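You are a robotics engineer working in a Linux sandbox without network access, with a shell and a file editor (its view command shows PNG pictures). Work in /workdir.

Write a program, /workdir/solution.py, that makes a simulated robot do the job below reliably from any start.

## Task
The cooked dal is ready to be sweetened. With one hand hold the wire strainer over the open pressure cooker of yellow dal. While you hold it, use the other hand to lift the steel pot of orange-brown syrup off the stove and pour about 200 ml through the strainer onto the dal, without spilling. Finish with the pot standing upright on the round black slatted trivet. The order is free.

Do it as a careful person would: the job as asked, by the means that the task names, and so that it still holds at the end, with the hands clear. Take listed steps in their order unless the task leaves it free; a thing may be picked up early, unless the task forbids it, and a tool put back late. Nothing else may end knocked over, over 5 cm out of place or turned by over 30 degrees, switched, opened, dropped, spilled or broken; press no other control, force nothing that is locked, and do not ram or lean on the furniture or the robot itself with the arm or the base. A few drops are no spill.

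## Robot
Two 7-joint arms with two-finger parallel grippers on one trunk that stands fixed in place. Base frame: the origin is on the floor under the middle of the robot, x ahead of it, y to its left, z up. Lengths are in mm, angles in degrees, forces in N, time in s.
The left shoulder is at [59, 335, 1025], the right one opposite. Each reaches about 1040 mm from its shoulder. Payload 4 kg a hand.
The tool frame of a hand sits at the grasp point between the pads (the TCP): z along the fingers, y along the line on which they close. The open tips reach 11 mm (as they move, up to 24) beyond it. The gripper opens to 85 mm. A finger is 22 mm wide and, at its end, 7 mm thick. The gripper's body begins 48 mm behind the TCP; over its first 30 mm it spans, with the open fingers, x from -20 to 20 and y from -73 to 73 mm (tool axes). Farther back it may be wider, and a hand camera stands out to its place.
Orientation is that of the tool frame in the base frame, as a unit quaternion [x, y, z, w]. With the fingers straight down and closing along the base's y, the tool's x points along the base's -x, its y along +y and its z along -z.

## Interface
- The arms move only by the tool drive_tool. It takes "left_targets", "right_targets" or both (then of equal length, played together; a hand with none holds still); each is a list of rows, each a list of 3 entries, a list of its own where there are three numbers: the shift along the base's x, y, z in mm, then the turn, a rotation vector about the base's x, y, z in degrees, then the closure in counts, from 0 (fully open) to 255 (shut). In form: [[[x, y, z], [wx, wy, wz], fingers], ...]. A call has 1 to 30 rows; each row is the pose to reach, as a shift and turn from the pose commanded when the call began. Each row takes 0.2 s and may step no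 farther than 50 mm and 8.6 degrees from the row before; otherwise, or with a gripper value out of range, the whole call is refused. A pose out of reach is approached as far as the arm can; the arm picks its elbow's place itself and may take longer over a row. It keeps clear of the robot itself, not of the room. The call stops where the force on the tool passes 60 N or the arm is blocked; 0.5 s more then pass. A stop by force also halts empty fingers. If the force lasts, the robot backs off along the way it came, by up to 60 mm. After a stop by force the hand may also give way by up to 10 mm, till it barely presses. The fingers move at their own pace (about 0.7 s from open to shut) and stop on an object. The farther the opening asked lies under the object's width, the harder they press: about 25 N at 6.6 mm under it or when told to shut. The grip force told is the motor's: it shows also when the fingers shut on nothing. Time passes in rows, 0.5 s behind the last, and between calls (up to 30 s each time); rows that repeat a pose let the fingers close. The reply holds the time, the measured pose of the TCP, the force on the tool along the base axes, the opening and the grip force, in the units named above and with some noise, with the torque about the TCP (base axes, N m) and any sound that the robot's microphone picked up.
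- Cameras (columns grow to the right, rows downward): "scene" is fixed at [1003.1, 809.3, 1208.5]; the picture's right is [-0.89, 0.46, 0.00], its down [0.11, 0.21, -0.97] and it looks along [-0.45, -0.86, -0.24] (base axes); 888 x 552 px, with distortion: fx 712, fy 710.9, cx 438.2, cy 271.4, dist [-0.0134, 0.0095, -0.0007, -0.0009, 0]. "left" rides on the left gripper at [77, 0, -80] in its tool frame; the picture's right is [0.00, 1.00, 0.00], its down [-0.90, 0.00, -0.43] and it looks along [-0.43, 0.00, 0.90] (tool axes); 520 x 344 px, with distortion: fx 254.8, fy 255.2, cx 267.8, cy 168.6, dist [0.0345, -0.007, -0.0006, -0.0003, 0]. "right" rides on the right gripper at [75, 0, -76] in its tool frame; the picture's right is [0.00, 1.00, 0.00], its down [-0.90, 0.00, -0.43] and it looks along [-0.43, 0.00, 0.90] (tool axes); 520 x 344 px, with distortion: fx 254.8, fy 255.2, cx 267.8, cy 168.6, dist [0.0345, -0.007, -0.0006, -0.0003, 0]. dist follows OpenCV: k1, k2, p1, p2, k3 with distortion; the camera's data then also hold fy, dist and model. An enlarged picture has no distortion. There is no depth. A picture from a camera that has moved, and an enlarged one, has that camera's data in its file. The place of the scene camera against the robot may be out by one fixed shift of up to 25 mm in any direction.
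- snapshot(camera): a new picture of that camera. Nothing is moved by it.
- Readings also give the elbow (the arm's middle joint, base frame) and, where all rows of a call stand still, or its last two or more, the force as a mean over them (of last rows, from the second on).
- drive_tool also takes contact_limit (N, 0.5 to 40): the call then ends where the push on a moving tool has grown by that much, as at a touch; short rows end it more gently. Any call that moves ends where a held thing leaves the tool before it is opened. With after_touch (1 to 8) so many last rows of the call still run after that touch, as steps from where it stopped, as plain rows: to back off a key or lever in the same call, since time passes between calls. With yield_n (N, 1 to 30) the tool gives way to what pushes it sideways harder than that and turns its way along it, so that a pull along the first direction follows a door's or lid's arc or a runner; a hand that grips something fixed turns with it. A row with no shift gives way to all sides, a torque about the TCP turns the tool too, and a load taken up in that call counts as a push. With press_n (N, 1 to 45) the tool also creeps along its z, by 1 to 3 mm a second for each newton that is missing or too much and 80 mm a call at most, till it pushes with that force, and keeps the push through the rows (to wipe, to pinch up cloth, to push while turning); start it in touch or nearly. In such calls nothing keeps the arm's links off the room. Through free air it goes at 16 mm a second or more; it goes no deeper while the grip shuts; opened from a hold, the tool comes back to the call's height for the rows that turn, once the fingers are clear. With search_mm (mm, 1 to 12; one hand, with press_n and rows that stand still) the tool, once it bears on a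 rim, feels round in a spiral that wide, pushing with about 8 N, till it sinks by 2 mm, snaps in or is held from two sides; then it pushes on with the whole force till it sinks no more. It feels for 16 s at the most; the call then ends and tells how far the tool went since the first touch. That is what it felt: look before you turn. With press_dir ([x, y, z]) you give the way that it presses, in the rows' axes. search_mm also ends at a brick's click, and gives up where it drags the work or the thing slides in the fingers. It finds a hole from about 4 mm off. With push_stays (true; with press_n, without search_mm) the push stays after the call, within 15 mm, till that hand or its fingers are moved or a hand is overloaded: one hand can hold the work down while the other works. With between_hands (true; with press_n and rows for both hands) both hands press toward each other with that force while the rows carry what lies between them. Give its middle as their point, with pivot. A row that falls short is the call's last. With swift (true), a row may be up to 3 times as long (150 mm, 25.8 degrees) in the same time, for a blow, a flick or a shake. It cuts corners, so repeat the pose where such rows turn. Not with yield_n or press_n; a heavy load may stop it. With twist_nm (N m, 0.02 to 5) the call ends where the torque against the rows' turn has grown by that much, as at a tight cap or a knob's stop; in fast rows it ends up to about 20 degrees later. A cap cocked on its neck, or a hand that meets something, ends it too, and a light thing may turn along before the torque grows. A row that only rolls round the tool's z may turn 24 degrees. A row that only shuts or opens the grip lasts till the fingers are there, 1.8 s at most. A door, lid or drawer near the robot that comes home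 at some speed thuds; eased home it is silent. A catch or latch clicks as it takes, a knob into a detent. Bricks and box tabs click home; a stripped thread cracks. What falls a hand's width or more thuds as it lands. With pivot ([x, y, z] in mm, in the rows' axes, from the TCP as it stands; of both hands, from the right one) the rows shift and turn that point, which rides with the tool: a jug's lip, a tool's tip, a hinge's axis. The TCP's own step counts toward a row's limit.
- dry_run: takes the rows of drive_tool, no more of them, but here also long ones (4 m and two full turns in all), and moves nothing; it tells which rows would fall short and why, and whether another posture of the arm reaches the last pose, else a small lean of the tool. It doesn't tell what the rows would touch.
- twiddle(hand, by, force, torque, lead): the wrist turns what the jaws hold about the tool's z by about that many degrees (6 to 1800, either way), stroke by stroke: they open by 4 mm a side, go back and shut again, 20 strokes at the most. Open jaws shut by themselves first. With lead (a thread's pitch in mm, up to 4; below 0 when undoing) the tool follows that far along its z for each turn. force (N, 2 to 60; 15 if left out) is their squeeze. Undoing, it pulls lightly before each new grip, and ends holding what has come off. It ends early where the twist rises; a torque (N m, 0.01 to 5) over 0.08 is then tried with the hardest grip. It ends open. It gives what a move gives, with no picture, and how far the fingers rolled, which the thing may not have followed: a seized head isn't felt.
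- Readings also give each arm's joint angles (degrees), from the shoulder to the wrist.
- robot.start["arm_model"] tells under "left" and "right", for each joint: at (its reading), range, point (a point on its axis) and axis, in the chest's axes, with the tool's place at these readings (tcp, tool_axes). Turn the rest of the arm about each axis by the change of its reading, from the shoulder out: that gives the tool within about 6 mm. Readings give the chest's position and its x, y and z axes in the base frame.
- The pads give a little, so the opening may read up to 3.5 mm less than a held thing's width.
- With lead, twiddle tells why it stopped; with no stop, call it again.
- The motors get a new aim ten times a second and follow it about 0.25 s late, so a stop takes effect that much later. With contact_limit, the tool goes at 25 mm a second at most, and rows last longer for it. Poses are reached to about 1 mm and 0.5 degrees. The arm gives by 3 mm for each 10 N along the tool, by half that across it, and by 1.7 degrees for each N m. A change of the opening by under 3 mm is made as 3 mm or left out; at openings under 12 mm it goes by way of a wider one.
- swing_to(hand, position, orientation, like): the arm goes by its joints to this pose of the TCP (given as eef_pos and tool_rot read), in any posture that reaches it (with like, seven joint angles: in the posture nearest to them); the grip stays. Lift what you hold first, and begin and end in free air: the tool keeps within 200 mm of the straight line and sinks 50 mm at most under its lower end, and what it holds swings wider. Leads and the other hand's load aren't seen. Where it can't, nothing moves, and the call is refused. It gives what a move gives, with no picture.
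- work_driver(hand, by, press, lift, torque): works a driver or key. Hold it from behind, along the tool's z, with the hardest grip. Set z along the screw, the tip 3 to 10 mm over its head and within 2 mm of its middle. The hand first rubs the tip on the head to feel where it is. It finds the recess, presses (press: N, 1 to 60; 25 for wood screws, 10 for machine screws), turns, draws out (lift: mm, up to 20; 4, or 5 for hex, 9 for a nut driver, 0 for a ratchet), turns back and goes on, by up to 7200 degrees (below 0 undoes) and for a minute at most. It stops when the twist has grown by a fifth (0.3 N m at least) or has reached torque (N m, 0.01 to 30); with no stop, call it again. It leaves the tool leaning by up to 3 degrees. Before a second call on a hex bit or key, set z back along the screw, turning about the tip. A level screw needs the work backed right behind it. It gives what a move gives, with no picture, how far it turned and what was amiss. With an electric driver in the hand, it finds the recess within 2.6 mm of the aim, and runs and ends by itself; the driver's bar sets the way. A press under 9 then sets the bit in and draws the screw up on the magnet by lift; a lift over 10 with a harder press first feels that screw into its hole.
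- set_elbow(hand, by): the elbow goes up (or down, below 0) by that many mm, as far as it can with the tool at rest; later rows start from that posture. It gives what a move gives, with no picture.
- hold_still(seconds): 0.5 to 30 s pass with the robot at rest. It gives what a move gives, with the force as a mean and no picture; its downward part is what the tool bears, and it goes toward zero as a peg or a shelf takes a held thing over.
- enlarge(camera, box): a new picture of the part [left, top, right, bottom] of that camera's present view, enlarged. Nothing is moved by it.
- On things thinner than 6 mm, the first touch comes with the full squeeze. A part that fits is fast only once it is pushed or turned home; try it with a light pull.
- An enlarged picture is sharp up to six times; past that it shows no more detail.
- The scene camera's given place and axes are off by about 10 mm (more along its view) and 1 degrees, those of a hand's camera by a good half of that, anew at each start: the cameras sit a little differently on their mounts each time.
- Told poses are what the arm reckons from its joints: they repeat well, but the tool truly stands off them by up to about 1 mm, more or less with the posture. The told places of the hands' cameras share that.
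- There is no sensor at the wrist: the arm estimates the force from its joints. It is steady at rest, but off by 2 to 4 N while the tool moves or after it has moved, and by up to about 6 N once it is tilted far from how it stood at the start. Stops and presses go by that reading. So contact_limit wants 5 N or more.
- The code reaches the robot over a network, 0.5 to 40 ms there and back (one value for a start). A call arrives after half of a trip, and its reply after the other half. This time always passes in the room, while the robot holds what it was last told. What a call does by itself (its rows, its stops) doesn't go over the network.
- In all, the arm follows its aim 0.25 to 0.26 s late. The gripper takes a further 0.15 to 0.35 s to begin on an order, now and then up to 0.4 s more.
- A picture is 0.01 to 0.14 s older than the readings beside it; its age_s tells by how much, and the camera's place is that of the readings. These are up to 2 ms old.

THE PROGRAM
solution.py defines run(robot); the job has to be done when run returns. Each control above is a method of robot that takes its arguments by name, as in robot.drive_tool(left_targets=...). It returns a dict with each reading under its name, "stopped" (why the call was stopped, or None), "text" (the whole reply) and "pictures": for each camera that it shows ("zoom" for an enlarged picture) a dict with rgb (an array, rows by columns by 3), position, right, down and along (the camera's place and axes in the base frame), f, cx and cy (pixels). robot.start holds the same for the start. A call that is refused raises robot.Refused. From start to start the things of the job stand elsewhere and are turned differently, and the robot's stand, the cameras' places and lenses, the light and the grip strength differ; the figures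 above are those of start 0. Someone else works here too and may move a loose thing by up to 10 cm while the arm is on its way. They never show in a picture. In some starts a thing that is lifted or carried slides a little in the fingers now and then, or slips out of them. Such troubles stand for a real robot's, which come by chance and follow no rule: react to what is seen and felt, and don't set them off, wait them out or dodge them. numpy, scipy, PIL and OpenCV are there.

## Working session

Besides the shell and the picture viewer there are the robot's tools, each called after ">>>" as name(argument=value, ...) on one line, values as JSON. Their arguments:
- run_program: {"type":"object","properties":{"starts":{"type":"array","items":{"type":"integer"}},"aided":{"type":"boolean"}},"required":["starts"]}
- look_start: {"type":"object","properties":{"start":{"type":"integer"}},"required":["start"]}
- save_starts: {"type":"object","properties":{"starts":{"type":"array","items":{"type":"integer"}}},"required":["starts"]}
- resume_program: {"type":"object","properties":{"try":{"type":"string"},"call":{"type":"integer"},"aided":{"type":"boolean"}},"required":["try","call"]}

Start 0 reads:
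clock: 0.0
left_eef_pos: [409.7, 209.0, 1124.9]
left_tool_rot: [0.0, 1.0, 0.0, 0.0]
left_force: [0.0, 0.0, 0.0]
left_wrist_torque: [0.0, 0.0, 0.0]
left_gripper_width: 85.3
left_grasp_force: 0.1
left_joint angles: [-7.7, 9.8, -32.5, 82.8, 5.2, 88.9, 155.5]
left_elbow: [127.0, 345.0, 1440.3]
right_eef_pos: [352.2, -131.7, 1210.5]
right_tool_rot: [0.0, 1.0, 0.0, 0.0]
right_force: [0.0, 0.0, 0.0]
right_wrist_torque: [0.0, 0.0, 0.0]
right_gripper_width: 85.3
right_grasp_force: 0.0
right_joint angles: [30.7, 6.7, -3.9, 69.1, 0.5, 104.3, 145.5]
right_elbow: [105.0, -310.2, 1443.0]
chest position: [-0.1, -0.1, 1024.8]
chest axes: [[1.0, -0.0002, 0.0], [0.0002, 1.0, 0.0], [0.0, 0.0, 1.0]]
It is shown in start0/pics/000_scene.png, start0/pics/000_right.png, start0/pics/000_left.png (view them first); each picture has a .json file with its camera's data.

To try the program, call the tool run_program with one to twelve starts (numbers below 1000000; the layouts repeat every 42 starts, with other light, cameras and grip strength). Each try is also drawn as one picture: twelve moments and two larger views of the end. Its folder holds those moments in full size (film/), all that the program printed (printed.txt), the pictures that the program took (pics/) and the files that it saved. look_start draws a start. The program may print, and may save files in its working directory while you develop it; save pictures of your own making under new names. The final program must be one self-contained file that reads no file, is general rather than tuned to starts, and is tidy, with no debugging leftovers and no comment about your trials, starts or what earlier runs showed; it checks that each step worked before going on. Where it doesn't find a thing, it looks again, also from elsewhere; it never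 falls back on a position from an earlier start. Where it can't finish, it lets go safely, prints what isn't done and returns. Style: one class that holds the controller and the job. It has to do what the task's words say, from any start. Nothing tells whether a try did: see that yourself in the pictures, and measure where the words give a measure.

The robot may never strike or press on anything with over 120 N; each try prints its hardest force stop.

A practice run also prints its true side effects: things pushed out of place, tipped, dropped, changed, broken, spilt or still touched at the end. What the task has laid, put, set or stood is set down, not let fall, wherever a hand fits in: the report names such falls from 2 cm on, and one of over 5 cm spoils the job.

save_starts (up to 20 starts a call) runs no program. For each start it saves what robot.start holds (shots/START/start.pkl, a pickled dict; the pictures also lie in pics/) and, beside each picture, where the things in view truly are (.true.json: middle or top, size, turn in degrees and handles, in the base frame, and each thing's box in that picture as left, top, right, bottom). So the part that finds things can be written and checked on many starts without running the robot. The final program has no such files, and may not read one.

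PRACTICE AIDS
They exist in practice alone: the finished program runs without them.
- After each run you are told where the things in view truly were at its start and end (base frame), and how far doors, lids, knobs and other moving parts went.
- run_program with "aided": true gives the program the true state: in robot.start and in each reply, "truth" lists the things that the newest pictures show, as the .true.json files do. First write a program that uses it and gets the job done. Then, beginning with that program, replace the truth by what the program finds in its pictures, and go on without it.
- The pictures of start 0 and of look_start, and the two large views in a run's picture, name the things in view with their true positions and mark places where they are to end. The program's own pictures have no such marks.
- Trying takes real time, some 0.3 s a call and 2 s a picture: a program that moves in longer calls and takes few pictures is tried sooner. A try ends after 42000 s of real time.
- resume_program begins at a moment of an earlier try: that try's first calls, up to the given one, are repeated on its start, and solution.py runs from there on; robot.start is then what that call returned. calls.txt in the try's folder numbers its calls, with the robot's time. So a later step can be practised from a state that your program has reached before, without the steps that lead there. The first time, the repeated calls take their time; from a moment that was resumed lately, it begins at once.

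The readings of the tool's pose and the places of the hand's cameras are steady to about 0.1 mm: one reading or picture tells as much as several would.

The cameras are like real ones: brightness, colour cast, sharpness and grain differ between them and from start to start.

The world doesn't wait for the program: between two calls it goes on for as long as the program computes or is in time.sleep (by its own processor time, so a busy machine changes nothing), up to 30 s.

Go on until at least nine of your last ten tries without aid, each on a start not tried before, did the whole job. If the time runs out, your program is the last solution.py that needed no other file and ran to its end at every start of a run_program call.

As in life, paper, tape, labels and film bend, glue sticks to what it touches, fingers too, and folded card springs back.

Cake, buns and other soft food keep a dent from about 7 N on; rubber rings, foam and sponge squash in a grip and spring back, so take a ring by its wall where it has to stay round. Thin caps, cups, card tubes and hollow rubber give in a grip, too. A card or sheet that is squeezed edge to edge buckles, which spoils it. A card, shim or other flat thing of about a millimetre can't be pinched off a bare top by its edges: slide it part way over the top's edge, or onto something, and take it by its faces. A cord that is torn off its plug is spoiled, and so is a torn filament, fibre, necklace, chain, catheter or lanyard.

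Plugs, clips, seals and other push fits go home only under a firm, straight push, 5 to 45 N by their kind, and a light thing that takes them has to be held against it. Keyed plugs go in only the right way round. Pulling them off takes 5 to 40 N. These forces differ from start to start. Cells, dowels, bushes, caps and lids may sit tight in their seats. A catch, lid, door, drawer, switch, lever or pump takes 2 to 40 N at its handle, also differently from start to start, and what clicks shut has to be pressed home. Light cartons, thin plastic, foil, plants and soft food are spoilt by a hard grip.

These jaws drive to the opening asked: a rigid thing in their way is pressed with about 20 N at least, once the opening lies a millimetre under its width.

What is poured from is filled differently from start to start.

```bash
cd /workdir; ls -laR . | head -50; cat start0/pics/*.json; nproc; free -g; python3 -V; pip list 2>/dev/null | head -50
```

```text
.:
total 16
drwxr-xr-x  4 agent agent 4096 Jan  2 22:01 .
drwxr-xr-x 22 root  root  4096 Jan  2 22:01 ..
drwxr-xr-x  2 agent agent 4096 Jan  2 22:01 pics
drwxr-xr-x  3 agent agent 4096 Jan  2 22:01 start0

./pics:
total 8
drwxr-xr-x 2 agent agent 4096 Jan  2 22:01 .
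drwxr-xr-x 4 agent agent 4096 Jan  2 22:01 ..

./start0:
total 12
drwxr-xr-x 3 agent agent 4096 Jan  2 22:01 .
drwxr-xr-x 4 agent agent 4096 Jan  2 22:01 ..
drwxr-xr-x 2 agent agent 4096 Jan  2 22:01 pics

./start0/pics:
total 1108
drwxr-xr-x 2 agent agent   4096 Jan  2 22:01 .
drwxr-xr-x 3 agent agent   4096 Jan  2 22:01 ..
-rw-r--r-- 1 agent agent    272 Jan  1  1970 000_left.json
-rw-r--r-- 1 agent agent 267008 Jan  1  1970 000_left.png
-rw-r--r-- 1 agent agent    272 Jan  1  1970 000_right.json
-rw-r--r-- 1 agent agent 267599 Jan  1  1970 000_right.png
-rw-r--r-- 1 agent agent    276 Jan  1  1970 000_scene.json
-rw-r--r-- 1 agent agent 572943 Jan  1  1970 000_scene.png
{"position": [332.4, 209.5, 1204.5], "right": [-0.0021, 1.0, -0.0002], "down": [0.9029, 0.0019, 0.4297], "along": [0.4297, 0.0006, -0.903], "f": 254.8, "cx": 267.8, "cy": 168.6, "fy": 255.2, "dist": [0.0345, -0.007, -0.0006, -0.0003, 0], "model": "radial", "age_s": 0.052}{"position": [277.7, -130.2, 1287.3], "right": [-0.0006, 1.0, -0.0003], "down": [0.9029, 0.0007, 0.4299], "along": [0.4299, -0.0, -0.9029], "f": 254.8, "cx": 267.8, "cy": 168.6, "fy": 255.2, "dist": [0.0345, -0.007, -0.0006, -0.0003, 0], "model": "radial", "age_s": 0.051}{"position": [1003.1, 809.3, 1208.5], "right": [-0.8861, 0.4636, 0.0], "down": [0.111, 0.2122, -0.9709], "along": [-0.4501, -0.8603, -0.2395], "f": 712.0, "cx": 438.2, "cy": 271.4, "fy": 710.9, "dist": [-0.0134, 0.0095, -0.0007, -0.0009, 0], "model": "radial", "age_s": 0.035}2
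               total        used        free      shared  buff/cache   available
Mem:               3           0           3           0           0           3
Swap:              0           0           0
Python 3.13.15
```

View /workdir/start0/pics/000_scene.png

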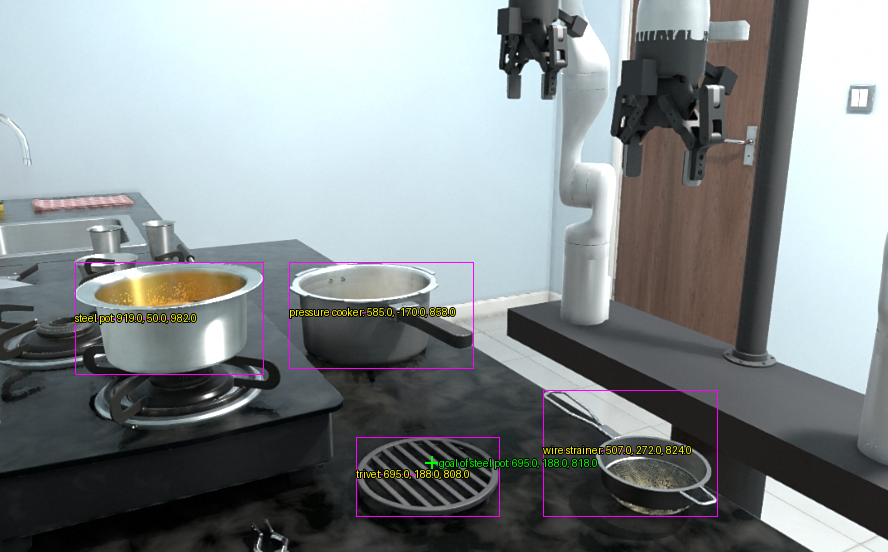

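View /workdir/start0/pics/000_right.png

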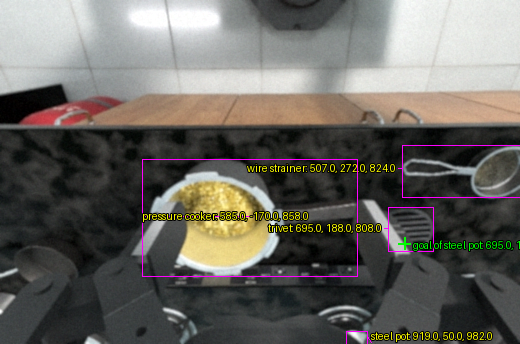

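View /workdir/start0/pics/000_left.png

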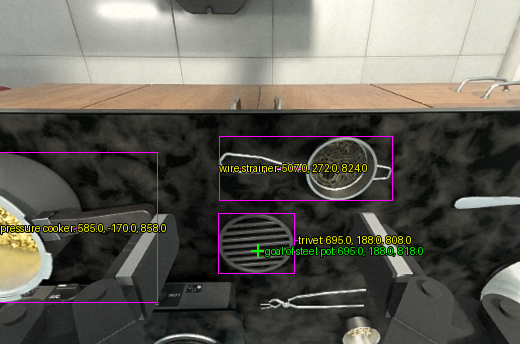

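>>> save_starts(starts=[0,1,2,3,4,5,6,7,8,9,10,11,12,13,14,15,16,17,18,19])

```text
shots/0: start.pkl, pics/000_scene.true.json, pics/000_right.true.json, pics/000_left.true.json
shots/1: start.pkl, pics/000_scene.true.json, pics/000_right.true.json, pics/000_left.true.json
shots/2: start.pkl, pics/000_scene.true.json, pics/000_right.true.json, pics/000_left.true.json
shots/3: start.pkl, pics/000_scene.true.json, pics/000_right.true.json, pics/000_left.true.json
shots/4: start.pkl, pics/000_scene.true.json, pics/000_right.true.json, pics/000_left.true.json
shots/5: start.pkl, pics/000_scene.true.json, pics/000_right.true.json, pics/000_left.true.json
shots/6: start.pkl, pics/000_scene.true.json, pics/000_right.true.json, pics/000_left.true.json
shots/7: start.pkl, pics/000_scene.true.json, pics/000_right.true.json, pics/000_left.true.json
shots/8: start.pkl, pics/000_scene.true.json, pics/000_right.true.json, pics/000_left.true.json
shots/9: start.pkl, pics/000_scene.true.json, pics/000_right.true.json, pics/000_left.true.json
shots/10: start.pkl, pics/000_scene.true.json, pics/000_right.true.json, pics/000_left.true.json
shots/11: start.pkl, pics/000_scene.true.json, pics/000_right.true.json, pics/000_left.true.json
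shots/12: start.pkl, pics/000_scene.true.json, pics/000_right.true.json, pics/000_left.true.json
shots/13: start.pkl, pics/000_scene.true.json, pics/000_right.true.json, pics/000_left.true.json
shots/14: start.pkl, pics/000_scene.true.json, pics/000_right.true.json, pics/000_left.true.json
shots/15: start.pkl, pics/000_scene.true.json, pics/000_right.true.json, pics/000_left.true.json
shots/16: start.pkl, pics/000_scene.true.json, pics/000_right.true.json, pics/000_left.true.json
shots/17: start.pkl, pics/000_scene.true.json, pics/000_right.true.json, pics/000_left.true.json
shots/18: start.pkl, pics/000_scene.true.json, pics/000_right.true.json, pics/000_left.true.json
shots/19: start.pkl, pics/000_scene.true.json, pics/000_right.true.json, pics/000_left.true.json
```

```bash
cd /workdir; ls -R shots/0; cat shots/0/pics/*.true.json; echo; python3 -c "
import pickle,numpy as np
s=pickle.load(open('shots/0/start.pkl','rb'))
for k,v in s.items():
    if k=='pictures':
        for c,p in v.items(): print(c,{a:(b if a!='rgb' else b.shape) for a,b in p.items()})
    else: print(k,':',v)
"; python3 -c "import cv2,scipy,numpy,PIL;print(cv2.__version__,scipy.__version__,numpy.__version__,PIL.__version__)"; python3 -c "import matplotlib; print(matplotlib.__version__)"; python3 -c "import mujoco"; which gcc
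```

```text
shots/0:
pics
start.pkl

shots/0/pics:
000_left.json
000_left.png
000_left.true.json
000_right.json
000_right.png
000_right.true.json
000_scene.json
000_scene.png
000_scene.true.json
{"time_s": 0.0, "things": [{"name": "wire strainer", "centre": [507.0, 272.0, 824.0], "size": [278.0, 106.0, 49.0], "yaw": -95.0, "tilt": 0, "foot_top_z": [800.0, 849.0], "box": [219, 136, 392, 200]}, {"name": "steel pot", "centre": [919.0, 50.0, 982.0], "size": [180.0, 180.0, 74.0], "yaw": -90.0, "tilt": 0, "foot_top_z": [945.0, 1019.0]}, {"name": "pressure cooker", "centre": [585.0, -170.0, 858.0], "size": [423.0, 238.0, 116.0], "yaw": 97.0, "tilt": 0, "foot_top_z": [800.0, 916.0], "handles": [[569.0, -35.0, 892.0]], "box": [-1, 152, 157, 302]}, {"name": "trivet", "centre": [695.0, 188.0, 808.0], "size": [153.0, 153.0, 15.0], "yaw": -85.0, "tilt": 0, "foot_top_z": [800.0, 815.0], "box": [218, 213, 294, 273]}]}{"time_s": 0.0, "things": [{"name": "wire strainer", "centre": [507.0, 272.0, 824.0], "size": [278.0, 106.0, 49.0], "yaw": -95.0, "tilt": 0, "foot_top_z": [800.0, 849.0], "box": [402, 145, 535, 197]}, {"name": "steel pot", "centre": [919.0, 50.0, 982.0], "size": [180.0, 180.0, 74.0], "yaw": -90.0, "tilt": 0, "foot_top_z": [945.0, 1019.0], "box": [346, 331, 367, 344]}, {"name": "pressure cooker", "centre": [585.0, -170.0, 858.0], "size": [423.0, 238.0, 116.0], "yaw": 97.0, "tilt": 0, "foot_top_z": [800.0, 916.0], "handles": [[569.0, -35.0, 892.0]], "box": [142, 159, 357, 276]}, {"name": "trivet", "centre": [695.0, 188.0, 808.0], "size": [153.0, 153.0, 15.0], "yaw": -85.0, "tilt": 0, "foot_top_z": [800.0, 815.0], "box": [388, 207, 433, 251]}]}{"time_s": 0.0, "things": [{"name": "wire strainer", "centre": [507.0, 272.0, 824.0], "size": [278.0, 106.0, 49.0], "yaw": -95.0, "tilt":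 0, "foot_top_z": [800.0, 849.0], "box": [543, 390, 717, 516]}, {"name": "steel pot", "centre": [919.0, 50.0, 982.0], "size": [180.0, 180.0, 74.0], "yaw": -90.0, "tilt": 0, "foot_top_z": [945.0, 1019.0], "box": [75, 262, 263, 374]}, {"name": "pressure cooker", "centre": [585.0, -170.0, 858.0], "size": [423.0, 238.0, 116.0], "yaw": 97.0, "tilt": 0, "foot_top_z": [800.0, 916.0], "handles": [[569.0, -35.0, 892.0]], "box": [289, 262, 473, 368]}, {"name": "trivet", "centre": [695.0, 188.0, 808.0], "size": [153.0, 153.0, 15.0], "yaw": -85.0, "tilt": 0, "foot_top_z": [800.0, 815.0], "box": [356, 437, 499, 516]}]}
stopped : None
text : clock: 0.0
left_eef_pos: [409.7, 209.0, 1124.9]
left_tool_rot: [0.0, 1.0, 0.0, 0.0]
left_force: [0.0, 0.0, 0.0]
left_wrist_torque: [0.0, 0.0, 0.0]
left_gripper_width: 85.3
left_grasp_force: 0.1
left_joint angles: [-7.7, 9.8, -32.5, 82.8, 5.2, 88.9, 155.5]
left_elbow: [127.0, 345.0, 1440.3]
right_eef_pos: [352.2, -131.7, 1210.5]
right_tool_rot: [0.0, 1.0, 0.0, 0.0]
right_force: [0.0, 0.0, 0.0]
right_wrist_torque: [0.0, 0.0, 0.0]
right_gripper_width: 85.3
right_grasp_force: 0.0
right_joint angles: [30.7, 6.7, -3.9, 69.1, 0.5, 104.3, 145.5]
right_elbow: [105.0, -310.2, 1443.0]
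chest position: [-0.1, -0.1, 1024.8]
chest axes: [[1.0, -0.0002, 0.0], [0.0002, 1.0, 0.0], [0.0, 0.0, 1.0]]
clock : 0.0
left_eef_pos : [409.7, 209.0, 1124.9]
left_tool_rot : [0.0, 1.0, 0.0, 0.0]
left_force : [0.0, 0.0, 0.0]
left_wrist_torque : [0.0, 0.0, 0.0]
left_gripper_width : 85.3
left_grasp_force : 0.1
left_joint angles : [-7.7, 9.8, -32.5, 82.8, 5.2, 88.9, 155.5]
left_elbow : [127.0, 345.0, 1440.3]
right_eef_pos : [352.2, -131.7, 1210.5]
right_tool_rot : [0.0, 1.0, 0.0, 0.0]
right_force : [0.0, 0.0, 0.0]
right_wrist_torque : [0.0, 0.0, 0.0]
right_gripper_width : 85.3
right_grasp_force : 0.0
right_joint angles : [30.7, 6.7, -3.9, 69.1, 0.5, 104.3, 145.5]
right_elbow : [105.0, -310.2, 1443.0]
chest position : [-0.1, -0.1, 1024.8]
chest axes : [[1.0, -0.0002, 0.0], [0.0002, 1.0, 0.0], [0.0, 0.0, 1.0]]
scene {'position': array([1003.1,  809.3, 1208.5]), 'right': array([-0.8861,  0.4636,  0.    ]), 'down': array([ 0.111 ,  0.2122, -0.9709]), 'along': array([-0.4501, -0.8603, -0.2395]), 'f': 712.0, 'cx': 438.2, 'cy': 271.4, 'fy': 710.9, 'dist': array([-0.0134,  0.0095, -0.0007, -0.0009,  0.    ]), 'model': 'radial', 'age_s': 0.035, 'rgb': (552, 888, 3)}
right {'position': array([ 277.7, -130.2, 1287.3]), 'right': array([-6.e-04,  1.e+00, -3.e-04]), 'down': array([9.029e-01, 7.000e-04, 4.299e-01]), 'along': array([ 0.4299, -0.    , -0.9029]), 'f': 254.8, 'cx': 267.8, 'cy': 168.6, 'fy': 255.2, 'dist': array([ 0.0345, -0.007 , -0.0006, -0.0003,  0.    ]), 'model': 'radial', 'age_s': 0.051, 'rgb': (344, 520, 3)}
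left {'position': array([ 332.4,  209.5, 1204.5]), 'right': array([-2.1e-03,  1.0e+00, -2.0e-04]), 'down': array([0.9029, 0.0019, 0.4297]), 'along': array([ 4.297e-01,  6.000e-04, -9.030e-01]), 'f': 254.8, 'cx': 267.8, 'cy': 168.6, 'fy': 255.2, 'dist': array([ 0.0345, -0.007 , -0.0006, -0.0003,  0.    ]), 'model': 'radial', 'age_s': 0.052, 'rgb': (344, 520, 3)}
arm_model : {'left': {'at': [-7.73, 9.8, -32.47, 82.82, 5.21, 88.92, 155.49], 'range': [[-175.0, 175.0], [-126.0, 126.0], [-175.0, 175.0], [2.0, 145.0], [-175.0, 175.0], [-117.0, 117.0], [-175.0, 175.0]], 'point': [[60.0, 330.0, -128.4], [59.3, 335.3, 0.0], [93.9, 346.5, 207.3], [126.8, 345.5, 415.2], [313.8, 253.4, 411.7], [410.2, 209.4, 409.7], [410.0, 209.2, 242.2]], 'axis': [[0.0, 0.0, -1.0], [-0.1344, 0.9909, 0.0], [0.1687, 0.0229, 0.9854], [0.4108, 0.9071, -0.0914], [0.91, -0.4141, -0.0194], [0.4141, 0.9102, -0.0006], [-0.0008, -0.0003, -1.0]], 'slides': [False, False, False, False, False, False, False], 'tcp': [409.8, 209.1, 100.2], 'tool_axes': [[-1.0, -0.0008, 0.0008], [-0.0008, 1.0, -0.0003], [-0.0008, -0.0003, -1.0]]}, 'right': {'at': [30.7, 6.73, -3.92, 69.07, 0.49, 104.25, 145.52], 'range': [[-175.0, 175.0], [-126.0, 126.0], [-175.0, 175.0], [2.0, 145.0], [-175.0, 175.0], [-117.0, 117.0], [-175.0, 175.0]], 'point': [[60.0, -330.0, -128.4], [62.7, -334.6, 0.0], [87.2, -327.5, 208.9], [104.8, -309.7, 417.9], [267.8, -190.1, 469.1], [352.3, -131.8, 495.1], [352.2, -131.8, 327.7]], 'axis': [[0.0, 0.0, 1.0], [-0.5105, 0.8599, 0.0], [-0.1008, -0.0599, -0.9931], [-0.5677, 0.8232, 0.008], [-0.7992, -0.5487, -0.2455], [-0.5659, 0.8245, -0.0004], [0.0004, 0.0007, 1.0]], 'slides': [False, False, False, False, False, False, False], 'tcp': [352.1, -131.9, 185.6], 'tool_axes': [[-1.0, 0.0003, 0.0004], [0.0003, 1.0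, -0.0007], [-0.0004, -0.0007, -1.0]]}}
4.12.0 1.16.1 2.3.5 12.3.0Traceback (most recent call last):
  File "<string>", line 1, in <module>
    import matplotlib; print(matplotlib.__version__)
    ^^^^^^^^^^^^^^^^^
ModuleNotFoundError: No module named 'matplotlib'
which: no gcc in (/usr/local/sbin:/usr/local/bin:/usr/sbin:/usr/bin:/sbin:/bin)
```

>>> save_starts(starts=[20,21,22,23,24,25,26,27,28,29,30,31,32,33,34,35,36,37,38,39])

```text
shots/20: start.pkl, pics/000_scene.true.json, pics/000_right.true.json, pics/000_left.true.json
shots/21: start.pkl, pics/000_scene.true.json, pics/000_right.true.json, pics/000_left.true.json
shots/22: start.pkl, pics/000_scene.true.json, pics/000_right.true.json, pics/000_left.true.json
shots/23: start.pkl, pics/000_scene.true.json, pics/000_right.true.json, pics/000_left.true.json
shots/24: start.pkl, pics/000_scene.true.json, pics/000_right.true.json, pics/000_left.true.json
shots/25: start.pkl, pics/000_scene.true.json, pics/000_right.true.json, pics/000_left.true.json
shots/26: start.pkl, pics/000_scene.true.json, pics/000_right.true.json, pics/000_left.true.json
shots/27: start.pkl, pics/000_scene.true.json, pics/000_right.true.json, pics/000_left.true.json
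shots/28: start.pkl, pics/000_scene.true.json, pics/000_right.true.json, pics/000_left.true.json
shots/29: start.pkl, pics/000_scene.true.json, pics/000_right.true.json, pics/000_left.true.json
shots/30: start.pkl, pics/000_scene.true.json, pics/000_right.true.json, pics/000_left.true.json
shots/31: start.pkl, pics/000_scene.true.json, pics/000_right.true.json, pics/000_left.true.json
shots/32: start.pkl, pics/000_scene.true.json, pics/000_right.true.json, pics/000_left.true.json
shots/33: start.pkl, pics/000_scene.true.json, pics/000_right.true.json, pics/000_left.true.json
shots/34: start.pkl, pics/000_scene.true.json, pics/000_right.true.json, pics/000_left.true.json
shots/35: start.pkl, pics/000_scene.true.json, pics/000_right.true.json, pics/000_left.true.json
shots/36: start.pkl, pics/000_scene.true.json, pics/000_right.true.json, pics/000_left.true.json
shots/37: start.pkl, pics/000_scene.true.json, pics/000_right.true.json, pics/000_left.true.json
shots/38: start.pkl, pics/000_scene.true.json, pics/000_right.true.json, pics/000_left.true.json
shots/39: start.pkl, pics/000_scene.true.json, pics/000_right.true.json, pics/000_left.true.json
```

```bash
cd /workdir; mkdir -p dev; cat > dev/tab.py <<'E'
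import pickle,json,glob,numpy as np
for i in range(40):
    s=pickle.load(open(f'shots/{i}/start.pkl','rb'))
    T={}
    for f in glob.glob(f'shots/{i}/pics/*.true.json'):
        for t in json.load(open(f))['things']: T[t['name']]=t
    print(i,'cam',s['pictures']['scene']['position'],s['pictures']['scene']['along'],s['pictures']['scene']['f'],'L',s['left_eef_pos'],'R',s['right_eef_pos'],'chest',s['chest position'])
    for n in sorted(T):
        t=T[n]; print('    ',n,t['centre'],t['size'],t['yaw'],t['foot_top_z'],t.get('handles',''))
E
python3 dev/tab.py
```

```text
0 cam [1003.1  809.3 1208.5] [-0.4501 -0.8603 -0.2395] 712.0 L [409.7, 209.0, 1124.9] R [352.2, -131.7, 1210.5] chest [-0.1, -0.1, 1024.8]
     pressure cooker [585.0, -170.0, 858.0] [423.0, 238.0, 116.0] 97.0 [800.0, 916.0] [[569.0, -35.0, 892.0]]
     steel pot [919.0, 50.0, 982.0] [180.0, 180.0, 74.0] -90.0 [945.0, 1019.0] 
     trivet [695.0, 188.0, 808.0] [153.0, 153.0, 15.0] -85.0 [800.0, 815.0] 
     wire strainer [507.0, 272.0, 824.0] [278.0, 106.0, 49.0] -95.0 [800.0, 849.0] 
1 cam [ 887.8  900.5 1189.1] [-0.3027 -0.923  -0.2375] 701.7 L [318.4, 200.2, 1223.0] R [442.0, -126.4, 1125.1] chest [-0.1, 0.2, 1024.8]Traceback (most recent call last):
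  File "/workdir/dev/tab.py", line 9, in <module>
    t=T[n]; print('    ',n,t['centre'],t['size'],t['yaw'],t['foot_top_z'],t.get('handles',''))
                                       ~^^^^^^^^
KeyError: 'size'
```

```bash
cd /workdir; cat > dev/mont.py <<'E'
import pickle,numpy as np,cv2
for g in range(4):
    ims=[]
    for i in range(g*10,g*10+10):
        s=pickle.load(open(f'shots/{i}/start.pkl','rb'))
        p=s['pictures']
        a=cv2.resize(p['scene']['rgb'],(555,345),interpolation=cv2.INTER_AREA)[:344]
        a=a.copy();cv2.putText(a,str(i),(5,25),0,0.9,(255,0,0),2)
        ims.append(a)
    ims+= [ims[0]*0]*2
    M=np.vstack([np.hstack(ims[r*3:r*3+3]) for r in range(4)])
    cv2.imwrite(f'dev/m{g}.png',M[...,::-1])
E
python3 dev/mont.py
```

```text
(no output)
```

```bash
cd /workdir; cat shots/1/pics/000_scene.true.json; echo; cat > dev/tab.py <<'E'
import pickle,json,glob,numpy as np
for i in range(40):
    s=pickle.load(open(f'shots/{i}/start.pkl','rb'))
    T={}
    for f in glob.glob(f'shots/{i}/pics/*.true.json'):
        for t in json.load(open(f))['things']: T[t['name']]=t
    print(i,'cam',s['pictures']['scene']['position'],'L',s['left_eef_pos'],'R',s['right_eef_pos'],'chest',s['chest position'][2])
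    for n in sorted(T):
        t=T[n]; print('    ',n[:8],*[str(v).replace('.0','') for k,v in t.items() if k not in('name','box','tilt')])
E
python3 dev/tab.py
```

```text
{"time_s": 0.0, "things": [{"name": "wire strainer", "centre": [510.0, 317.0, 824.0], "size": [278.0, 106.0, 49.0], "yaw": 96.0, "tilt": 0, "foot_top_z": [800.0, 849.0], "box": [518, 387, 703, 508]}, {"name": "steel pot", "centre": [919.0, 0.0, 982.0], "size": [180.0, 180.0, 74.0], "yaw": -90.0, "tilt": 0, "foot_top_z": [945.0, 1019.0], "box": [98, 223, 256, 310]}, {"name": "pressure cooker", "centre": [600.0, -214.0, 858.0], "size": [423.0, 238.0, 116.0], "yaw": -90.0, "tilt": 0, "foot_top_z": [800.0, 916.0], "handles": [[600.0, -350.0, 892.0]], "box": [322, 247, 476, 362]}, {"name": "trivet", "centre": [671.0, 285.0, 808.0], "size": [153.0, 153.0, 15.0], "yaw": 179.0, "tilt": 0, "foot_top_z": [800.0, 815.0], "box": [368, 437, 518, 520]}, {"name": "left burner knob", "centre": [770.0, -60.0, 855.0], "handles": [[760.0, -60.0, 855.0]], "moves": "turns", "axis": [-1.0, 0.0, 0.0], "pivot": [780.0, -60.0, 855.0], "now": 0.0, "shut_open": [0.0, 170.0], "box": [308, 329, 316, 343]}, {"name": "rear burner knob", "centre": [770.0, -225.0, 855.0], "handles": [[760.0, -225.0, 855.0]], "moves": "turns", "axis": [-1.0, 0.0, 0.0], "pivot": [780.0, -225.0, 855.0], "now": 0.0, "shut_open": [0.0, 170.0], "box": [295, 299, 301, 310]}]}
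0 cam [1003.1  809.3 1208.5] L [409.7, 209.0, 1124.9] R [352.2, -131.7, 1210.5] chest 1024.8
     pressure [585, -170, 858] [423, 238, 116] 97 [800, 916] [[569, -35, 892]]
     steel po [919, 50, 982] [180, 180, 74] -90 [945, 1019]
     trivet [695, 188, 808] [153, 153, 15] -85 [800, 815]
     wire str [507, 272, 824] [278, 106, 49] -95 [800, 849]
1 cam [ 887.8  900.5 1189.1] L [318.4, 200.2, 1223.0] R [442.0, -126.4, 1125.1] chest 1024.8
     left bur [770, -60, 855] [[760, -60, 855]] turns [-1, 0, 0] [780, -60, 855] 0 [0, 170]
     pressure [600, -214, 858] [423, 238, 116] -90 [800, 916] [[600, -350, 892]]
     rear bur [770, -225, 855] [[760, -225, 855]] turns [-1, 0, 0] [780, -225, 855] 0 [0, 170]
     steel po [919, 0, 982] [180, 180, 74] -90 [945, 1019]
     trivet [671, 285, 808] [153, 153, 15] 179 [800, 815]
     wire str [510, 317, 824] [278, 106, 49] 96 [800, 849]
2 cam [ 128.9  667.5 1194.9] L [412.4, 204.3, 1125.1] R [365.7, -87.6, 1145.4] chest 1024.8
     pressure [550, -214, 858] [423, 238, 116] -90 [800, 916] [[550, -350, 892]]
     steel po [869, 0, 982] [180, 180, 74] -90 [945, 1019]
     trivet [636, 253, 808] [153, 153, 15] -14 [800, 815]
     wire str [460, 82, 824] [278, 106, 49] -90 [800, 849]
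3 cam [1096.3  640.1 1227.5] L [437.8, 141.1, 1124.9] R [398.2, -229.7, 1170.0] chest 1024.9
     left bur [670, -110, 855] [[660, -110, 855]] turns [-1, 0, 0] [680, -110, 855] 0 [0, 170]
     pressure [463, -452, 858] [423, 238, 116] -92 [800, 916] [[459, -588, 892]]
     rear bur [670, -275, 855] [[660, -275, 855]] turns [-1, 0, 0] [680, -275, 855] 0 [0, 170]
     steel po [819, -50, 982] [180, 180, 74] -90 [945, 1019]
     trivet [588, 87, 808] [153, 153, 15] -2 [800, 815]
     wire str [478, 280, 824] [278, 106, 49] 4 [800, 849]
4 cam [ 667.4  826.  1225.3] L [323.1, 193.3, 1205.4] R [417.5, -192.9, 1157.3] chest 1024.7
     left bur [720, -110, 855] [[710, -110, 855]] turns [-1, 0, 0] [730, -110, 855] 0 [0, 170]
     pressure [550, -264, 858] [423, 238, 116] -90 [800, 916] [[550, -400, 892]]
     rear bur [720, -275, 855] [[710, -275, 855]] turns [-1, 0, 0] [730, -275, 855] 0 [0, 170]
     steel po [869, -50, 982] [180, 180, 74] -90 [945, 1019]
     trivet [633, 64, 808] [153, 153, 15] -85 [800, 815]
     wire str [557, 297, 824] [278, 106, 49] 3 [800, 849]
5 cam [ 816.  -863.2 1317.2] L [418.0, 191.3, 1150.4] R [437.9, -139.9, 1124.9] chest 1024.6
     left bur [720, -110, 855] [[710, -110, 855]] turns [-1, 0, 0] [730, -110, 855] 0 [0, 170]
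     pressure [550, -264, 858] [423, 238, 116] -90 [800, 916] [[550, -400, 892]]
     rear bur [720, -275, 855] [[710, -275, 855]] turns [-1, 0, 0] [730, -275, 855] 0 [0, 170]
     steel po [869, -50, 982] [180, 180, 74] -90 [945, 1019]
     trivet [642, 251, 808] [153, 153, 15] 77 [800, 815]
     wire str [460, 32, 824] [278, 106, 49] -90 [800, 849]
6 cam [ 901.4  846.  1321.1] L [364.6, 280.4, 1194.7] R [456.0, -61.1, 1156.3] chest 1024.7
     left bur [720, -10, 855] [[710, -10, 855]] turns [-1, 0, 0] [730, -10, 855] 0 [0, 170]
     pressure [550, -164, 858] [423, 238, 116] -90 [800, 916] [[550, -300, 892]]
     rear bur [720, -175, 855] [[710, -175, 855]] turns [-1, 0, 0] [730, -175, 855] 0 [0, 170]
     steel po [869, 50, 982] [180, 180, 74] -90 [945, 1019]
     trivet [503, 364, 808] [153, 153, 15] -89 [800, 815]
     wire str [568, 183, 824] [278, 106, 49] 13 [800, 849]
7 cam [ 876.  -848.3 1383.6] L [404.4, 219.0, 1125.1] R [344.7, -150.9, 1181.1] chest 1024.9
     pressure [571, -248, 858] [423, 238, 116] -82 [800, 916] [[591, -383, 892]]
     steel po [869, 50, 982] [180, 180, 74] -90 [945, 1019]
     trivet [635, 145, 808] [153, 153, 15] -164 [800, 815]
     wire str [460, 132, 824] [278, 106, 49] -90 [800, 849]
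8 cam [ 758.8  788.6 1393.1] L [335.1, 170.4, 1209.1] R [350.3, -136.6, 1167.7] chest 1024.8
     pressure [596, -371, 858] [423, 238, 116] -122 [800, 916] [[524, -487, 892]]
     steel po [919, -50, 982] [180, 180, 74] -90 [945, 1019]
     trivet [674, 290, 808] [153, 153, 15] -89 [800, 815]
     wire str [483, 244, 824] [278, 106, 49] 86 [800, 849]
9 cam [ 963.7 -776.1 1361.1] L [338.5, 164.4, 1173.3] R [363.7, -94.0, 1186.1] chest 1024.7
     pressure [550, -214, 858] [423, 238, 116] -90 [800, 916] [[550, -350, 892]]
     steel po [869, 0, 982] [180, 180, 74] -90 [945, 1019]
     trivet [511, 342, 808] [153, 153, 15] -50 [800, 815]
     wire str [460, 82, 824] [278, 106, 49] -90 [800, 849]
10 cam [ 590.5  939.3 1183.5] L [391.5, 241.1, 1178.9] R [451.0, -88.8, 1125.0] chest 1024.9
     burner h [819, 50, 918] [66, 66, 21] -90 [907, 928]
     left bur [670, -10, 855] [[660, -10, 855]] turns [-1, 0, 0] [680, -10, 855] 0 [0, 170]
     pan supp [821, 47, 924] [183, 180, 41] -90 [904, 945]
     pressure [535, -141, 858] [423, 238, 116] 96 [800, 916] [[521, -5, 892]]
     rear bur [670, -175, 855] [[660, -175, 855]] turns [-1, 0, 0] [680, -175, 855] 0 [0, 170]
     right bu [670, -340, 855] [[660, -340, 855]] turns [-1, 0, 0] [680, -340, 855] 0 [0, 170]
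     steel po [819, 50, 982] [180, 180, 74] -90 [945, 1019]
     trivet [497, 377, 808] [153, 153, 15] -96 [800, 815]
     wire str [522, 189, 824] [278, 106, 49] -1 [800, 849]
11 cam [ 554.8  849.3 1168.8] L [382.6, 255.4, 1165.1] R [356.1, -122.5, 1213.4] chest 1024.8
     pressure [614, -209, 858] [423, 238, 116] -84 [800, 916] [[628, -345, 892]]
     steel po [869, 0, 982] [180, 180, 74] -90 [945, 1019]
     trivet [635, 271, 808] [153, 153, 15] -79 [800, 815]
     wire str [437, 214, 824] [278, 106, 49] 80 [800, 849]
12 cam [1072.5 -784.2 1345.2] L [413.6, 200.4, 1125.5] R [363.5, -96.5, 1194.2] chest 1024.9
     left bur [670, -10, 855] [[660, -10, 855]] turns [-1, 0, 0] [680, -10, 855] 0 [0, 170]
     pressure [544, -309, 858] [423, 238, 116] -104 [800, 916] [[511, -441, 892]]
     steel po [819, 50, 982] [180, 180, 74] -90 [945, 1019]
     trivet [591, 182, 808] [153, 153, 15] -152 [800, 815]
     wire str [404, 182, 824] [278, 106, 49] 85 [800, 849]
13 cam [ 677.3  807.4 1355.1] L [385.9, 250.4, 1124.8] R [439.5, -134.0, 1125.1] chest 1024.8
     left bur [770, -60, 855] [[760, -60, 855]] turns [-1, 0, 0] [780, -60, 855] 0 [0, 170]
     pressure [539, -311, 858] [423, 238, 116] -93 [800, 916] [[531, -447, 892]]
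     rear bur [770, -225, 855] [[760, -225, 855]] turns [-1, 0, 0] [780, -225, 855] 0 [0, 170]
     steel po [919, 0, 982] [180, 180, 74] -90 [945, 1019]
     trivet [687, 322, 808] [153, 153, 15] -86 [800, 815]
     wire str [525, 126, 824] [278, 106, 49] -90 [800, 849]
14 cam [ 405.6 -777.6 1344.3] L [392.3, 240.7, 1147.2] R [455.9, -57.6, 1164.8] chest 1024.6
     left bur [670, -10, 855] [[660, -10, 855]] turns [-1, 0, 0] [680, -10, 855] 0 [0, 170]
     pressure [500, -164, 858] [423, 238, 116] -90 [800, 916] [[500, -300, 892]]
     rear bur [670, -175, 855] [[660, -175, 855]] turns [-1, 0, 0] [680, -175, 855] 0 [0, 170]
     steel po [819, 50, 982] [180, 180, 74] -90 [945, 1019]
     trivet [592, 321, 808] [153, 153, 15] 26 [800, 815]
     wire str [410, 132, 824] [278, 106, 49] -90 [800, 849]
15 cam [ 450.4  769.7 1212.7] L [340.6, 160.5, 1182.5] R [367.6, -80.4, 1203.8] chest 1024.9
     pressure [500, -164, 858] [423, 238, 116] -90 [800, 916] [[500, -300, 892]]
     steel po [819, 50, 982] [180, 180, 74] -90 [945, 1019]
     trivet [580, 189, 808] [153, 153, 15] 151 [800, 815]
     wire str [410, 132, 824] [278, 106, 49] -90 [800, 849]
16 cam [ 282.   834.  1369.4] L [343.9, 152.3, 1196.8] R [364.6, -91.1, 1167.0] chest 1024.7
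     pressure [563, -193, 858] [423, 238, 116] -101 [800, 916] [[538, -327, 892]]
     steel po [919, 0, 982] [180, 180, 74] -90 [945, 1019]
     trivet [670, 150, 808] [153, 153, 15] -90 [800, 815]
     wire str [501, 338, 824] [278, 106, 49] 96 [800, 849]
17 cam [1065.1  713.5 1177.3] L [321.8, 195.3, 1227.3] R [433.2, -154.7, 1124.4] chest 1024.8
     left bur [720, -60, 855] [[710, -60, 855]] turns [-1, 0, 0] [730, -60, 855] 0 [0, 170]
     pressure [534, -158, 858] [423, 238, 116] 97 [800, 916] [[518, -23, 892]]
     rear bur [720, -225, 855] [[710, -225, 855]] turns [-1, 0, 0] [730, -225, 855] 0 [0, 170]
     steel po [869, 0, 982] [180, 180, 74] -90 [945, 1019]
     trivet [636, 297, 808] [153, 153, 15] 61 [800, 815]
     wire str [463, 221, 824] [278, 106, 49] 90 [800, 849]
18 cam [ 137.9 -805.9 1395.4] L [425.7, 173.8, 1125.1] R [354.4, -127.3, 1153.8] chest 1024.9
     pressure [601, -313, 858] [423, 238, 116] -76 [800, 916] [[634, -445, 892]]
     steel po [869, 0, 982] [180, 180, 74] -90 [945, 1019]
     trivet [632, 264, 808] [153, 153, 15] -3 [800, 815]
     wire str [460, 82, 824] [278, 106, 49] -90 [800, 849]
19 cam [ 238.8 -855.2 1210.8] L [415.0, 198.0, 1125.1] R [434.9, -148.8, 1125.1] chest 1024.8
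     left bur [720, -110, 855] [[710, -110, 855]] turns [-1, 0, 0] [730, -110, 855] 0 [0, 170]
     pressure [550, -264, 858] [423, 238, 116] -90 [800, 916] [[550, -400, 892]]
     rear bur [720, -275, 855] [[710, -275, 855]] turns [-1, 0, 0] [730, -275, 855] 0 [0, 170]
     steel po [869, -50, 982] [180, 180, 74] -90 [945, 1019]
     trivet [632, 188, 808] [153, 153, 15] 152 [800, 815]
     wire str [460, 32, 824] [278, 106, 49] -90 [800, 849]
20 cam [ 765.1  817.3 1277.9] L [363.2, 98.7, 1174.2] R [400.7, -226.3, 1147.5] chest 1024.8
     left bur [720, -110, 855] [[710, -110, 855]] turns [-1, 0, 0] [730, -110, 855] 0 [0, 170]
     pressure [534, -442, 858] [423, 238, 116] -122 [800, 916] [[462, -557, 892]]
     rear bur [720, -275, 855] [[710, -275, 855]] turns [-1, 0, 0] [730, -275, 855] 0 [0, 170]
     steel po [869, -50, 982] [180, 180, 74] -90 [945, 1019]
     trivet [535, -62, 808] [153, 153, 15] -69 [800, 815]
     wire str [431, 247, 824] [278, 106, 49] 86 [800, 849]
21 cam [ 137.6  833.8 1218.4] L [317.5, 201.3, 1223.7] R [370.0, -66.6, 1173.3] chest 1024.8
     pressure [550, -164, 858] [423, 238, 116] -90 [800, 916] [[550, -300, 892]]
     steel po [869, 50, 982] [180, 180, 74] -90 [945, 1019]
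     trivet [515, 172, 808] [153, 153, 15] 38 [800, 815]
     wire str [546, 400, 824] [278, 106, 49] 16 [800, 849]
22 cam [ 601.   797.  1284.6] L [312.9, 208.8, 1239.9] R [365.1, -92.2, 1177.1] chest 1024.9
     pressure [550, -214, 858] [423, 238, 116] -90 [800, 916] [[550, -350, 892]]
     steel po [869, 0, 982] [180, 180, 74] -90 [945, 1019]
     trivet [620, 277, 808] [153, 153, 15] -173 [800, 815]
     wire str [519, 106, 824] [278, 106, 49] 0 [800, 849]
23 cam [ 455.5  772.  1383.4] L [328.3, 183.4, 1202.1] R [350.6, -137.1, 1210.4] chest 1024.9
     pressure [550, -214, 858] [423, 238, 116] -90 [800, 916] [[550, -350, 892]]
     steel po [869, 0, 982] [180, 180, 74] -90 [945, 1019]
     trivet [617, 305, 808] [153, 153, 15] 87 [800, 815]
     wire str [460, 82, 824] [278, 106, 49] -90 [800, 849]
24 cam [ 430.5  752.  1259.2] L [417.1, 193.6, 1125.2] R [368.4, -73.4, 1158.6] chest 1025.0
     left bur [670, -10, 855] [[661, -10, 855]] turns [-1, 0, 0] [681, -10, 855] 0 [0, 170]
     pressure [500, -164, 858] [423, 238, 116] -90 [800, 916] [[500, -300, 892]]
     rear bur [670, -175, 855] [[661, -175, 855]] turns [-1, 0, 0] [681, -175, 855] 0 [0, 170]
     steel po [819, 50, 982] [180, 180, 74] -90 [945, 1019]
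     trivet [577, 162, 808] [153, 153, 15] 169 [800, 815]
     wire str [410, 132, 824] [278, 106, 49] -90 [800, 849]
25 cam [ 492.8 -814.6 1385.1] L [390.6, 243.3, 1192.6] R [369.6, -70.6, 1207.3] chest 1024.9
     pressure [550, -214, 858] [423, 238, 116] -90 [800, 916] [[550, -350, 892]]
     steel po [869, 0, 982] [180, 180, 74] -90 [945, 1019]
     trivet [642, 361, 808] [153, 153, 15] -64 [800, 815]
     wire str [460, 82, 824] [278, 106, 49] -90 [800, 849]
26 cam [ 597.   861.8 1319. ] L [333.7, 173.3, 1181.5] R [446.5, -110.8, 1125.6] chest 1024.7
     left bur [720, -60, 855] [[710, -60, 855]] turns [-1, 0, 0] [730, -60, 855] 0 [0, 170]
     pressure [550, -214, 858] [423, 238, 116] -90 [800, 916] [[550, -350, 892]]
     rear bur [720, -225, 855] [[710, -225, 855]] turns [-1, 0, 0] [730, -225, 855] 0 [0, 170]
     steel po [869, 0, 982] [180, 180, 74] -90 [945, 1019]
     trivet [550, 332, 808] [153, 153, 15] 165 [800, 815]
     wire str [460, 82, 824] [278, 106, 49] -90 [800, 849]
27 cam [ 140.5  583.2 1315. ] L [318.1, 201.3, 1208.1] R [450.7, -91.7, 1125.0] chest 1024.8
     left bur [770, -10, 855] [[760, -10, 855]] turns [-1, 0, 0] [780, -10, 855] 0 [0, 170]
     pressure [600, -164, 858] [423, 238, 116] -90 [800, 916] [[600, -300, 892]]
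     rear bur [770, -175, 855] [[760, -175, 855]] turns [-1, 0, 0] [780, -175, 855] 0 [0, 170]
     steel po [919, 50, 982] [180, 180, 74] -90 [945, 1019]
     trivet [691, 182, 808] [153, 153, 15] -58 [800, 815]
     wire str [510, 132, 824] [278, 106, 49] -90 [800, 849]
28 cam [ 928.   672.8 1289.8] L [338.3, 164.3, 1192.6] R [418.4, -191.0, 1164.0] chest 1024.8
     pressure [600, -214, 858] [423, 238, 116] -90 [800, 916] [[600, -350, 892]]
     steel po [919, 0, 982] [180, 180, 74] -90 [945, 1019]
     trivet [676, 214, 808] [153, 153, 15] -177 [800, 815]
     wire str [510, 82, 824] [278, 106, 49] -90 [800, 849]
29 cam [1083.1  558.5 1278.8] L [427.2, 169.7, 1125.6] R [347.9, -143.1, 1190.1] chest 1024.9
     pressure [550, -264, 858] [423, 238, 116] -90 [800, 916] [[550, -400, 892]]
     steel po [869, -50, 982] [180, 180, 74] -90 [945, 1019]
     trivet [629, 45, 808] [153, 153, 15] -85 [800, 815]
     wire str [455, 124, 824] [278, 106, 49] 86 [800, 849]
30 cam [ 694.6  818.1 1201.3] L [387.2, 247.9, 1175.7] R [356.8, -120.0, 1172.3] chest 1024.9
     pressure [476, -311, 858] [423, 238, 116] -89 [800, 916] [[479, -447, 892]]
     steel po [869, 0, 982] [180, 180, 74] -90 [945, 1019]
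     trivet [632, 291, 808] [153, 153, 15] -8 [800, 815]
     wire str [460, 82, 824] [278, 106, 49] -90 [800, 849]
31 cam [ 780.5  909.  1398.2] L [380.2, 258.0, 1124.9] R [453.5, -77.0, 1124.4] chest 1024.7
     left bur [720, -10, 855] [[710, -10, 855]] turns [-1, 0, 0] [730, -10, 855] 0 [0, 170]
     pressure [581, -254, 858] [423, 238, 116] -85 [800, 916] [[593, -390, 892]]
     rear bur [720, -175, 855] [[710, -175, 855]] turns [-1, 0, 0] [730, -175, 855] 0 [0, 170]
     steel po [869, 50, 982] [180, 180, 74] -90 [945, 1019]
     trivet [526, 404, 808] [153, 153, 15] -160 [800, 815]
     wire str [626, 147, 824] [278, 106, 49] -89 [800, 849]
32 cam [ 838.3  664.9 1308.6] L [412.2, 204.2, 1125.0] R [357.0, -118.3, 1213.4] chest 1024.8
     pressure [485, -335, 858] [423, 238, 116] -122 [800, 916] [[413, -451, 892]]
     steel po [819, 0, 982] [180, 180, 74] -90 [945, 1019]
     trivet [593, 197, 808] [153, 153, 15] 66 [800, 815]
     wire str [410, 82, 824] [278, 106, 49] -90 [800, 849]
33 cam [ 744.2 -895.  1378.8] L [427.8, 167.5, 1125.3] R [361.1, -105.4, 1209.6] chest 1024.7
     pressure [601, -264, 858] [423, 238, 116] -91 [800, 916] [[597, -400, 892]]
     steel po [869, -50, 982] [180, 180, 74] -90 [945, 1019]
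     trivet [560, 305, 808] [153, 153, 15] 161 [800, 815]
     wire str [505, 114, 824] [278, 106, 49] 169 [800, 849]
34 cam [ 946.3 -971.5 1262.5] L [425.7, 174.3, 1125.0] R [345.6, -149.6, 1197.3] chest 1025.0
     pressure [560, -377, 858] [423, 238, 116] -86 [800, 916] [[570, -514, 892]]
     steel po [869, 0, 982] [180, 180, 74] -90 [945, 1019]
     trivet [635, 302, 808] [153, 153, 15] -155 [800, 815]
     wire str [484, 20, 824] [278, 106, 49] 135 [800, 849]
35 cam [ 859.5 -882.8 1365. ] L [404.7, 219.0, 1164.9] R [367.5, -81.7, 1168.7] chest 1024.9
     pressure [533, -259, 858] [423, 238, 116] -101 [800, 916] [[507, -393, 892]]
     steel po [869, 50, 982] [180, 180, 74] -90 [945, 1019]
     trivet [577, 395, 808] [153, 153, 15] 135 [800, 815]
     wire str [589, 169, 824] [278, 106, 49] 9 [800, 849]
36 cam [ 668.4 -986.4 1418.2] L [419.7, 187.2, 1125.0] R [440.3, -133.1, 1125.6] chest 1024.8
     left bur [720, -110, 855] [[710, -110, 855]] turns [-1, 0, 0] [730, -110, 855] 0 [0, 170]
     pressure [557, -353, 858] [423, 238, 116] -64 [800, 916] [[618, -475, 892]]
     rear bur [720, -275, 855] [[710, -275, 855]] turns [-1, 0, 0] [730, -275, 855] 0 [0, 170]
     steel po [869, -50, 982] [180, 180, 74] -90 [945, 1019]
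     trivet [624, 183, 808] [153, 153, 15] 4 [800, 815]
     wire str [467, 299, 824] [278, 106, 49] 88 [800, 849]
37 cam [ 728.9  772.3 1178.3] L [417.5, 192.6, 1125.0] R [362.8, -99.0, 1150.5] chest 1024.9
     left bur [670, -110, 855] [[660, -110, 855]] turns [-1, 0, 0] [680, -110, 855] 0 [0, 170]
     pressure [500, -264, 858] [423, 238, 116] -90 [800, 916] [[500, -400, 892]]
     steel po [819, -50, 982] [180, 180, 74] -90 [945, 1019]
     trivet [580, 261, 808] [153, 153, 15] 178 [800, 815]
     wire str [403, 118, 824] [278, 106, 49] 88 [800, 849]
38 cam [ 641.   753.  1305.2] L [322.7, 192.5, 1216.3] R [428.2, -167.2, 1124.8] chest 1024.7
     pressure [600, -164, 858] [423, 238, 116] -90 [800, 916] [[600, -300, 892]]
     rear bur [770, -175, 855] [[760, -175, 855]] turns [-1, 0, 0] [780, -175, 855] 0 [0, 170]
     steel po [919, 50, 982] [180, 180, 74] -90 [945, 1019]
     trivet [685, 179, 808] [153, 153, 15] 133 [800, 815]
     wire str [510, 132, 824] [278, 106, 49] -90 [800, 849]
39 cam [ 688.4  896.7 1315.3] L [330.1, 179.2, 1197.4] R [356.1, -120.1, 1172.7] chest 1024.8
     pressure [604, -306, 858] [423, 238, 116] -89 [800, 916] [[605, -442, 892]]
     steel po [919, 50, 982] [180, 180, 74] -90 [945, 1019]
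     trivet [681, 381, 808] [153, 153, 15] -21 [800, 815]
     wire str [510, 132, 824] [278, 106, 49] -90 [800, 849]
```

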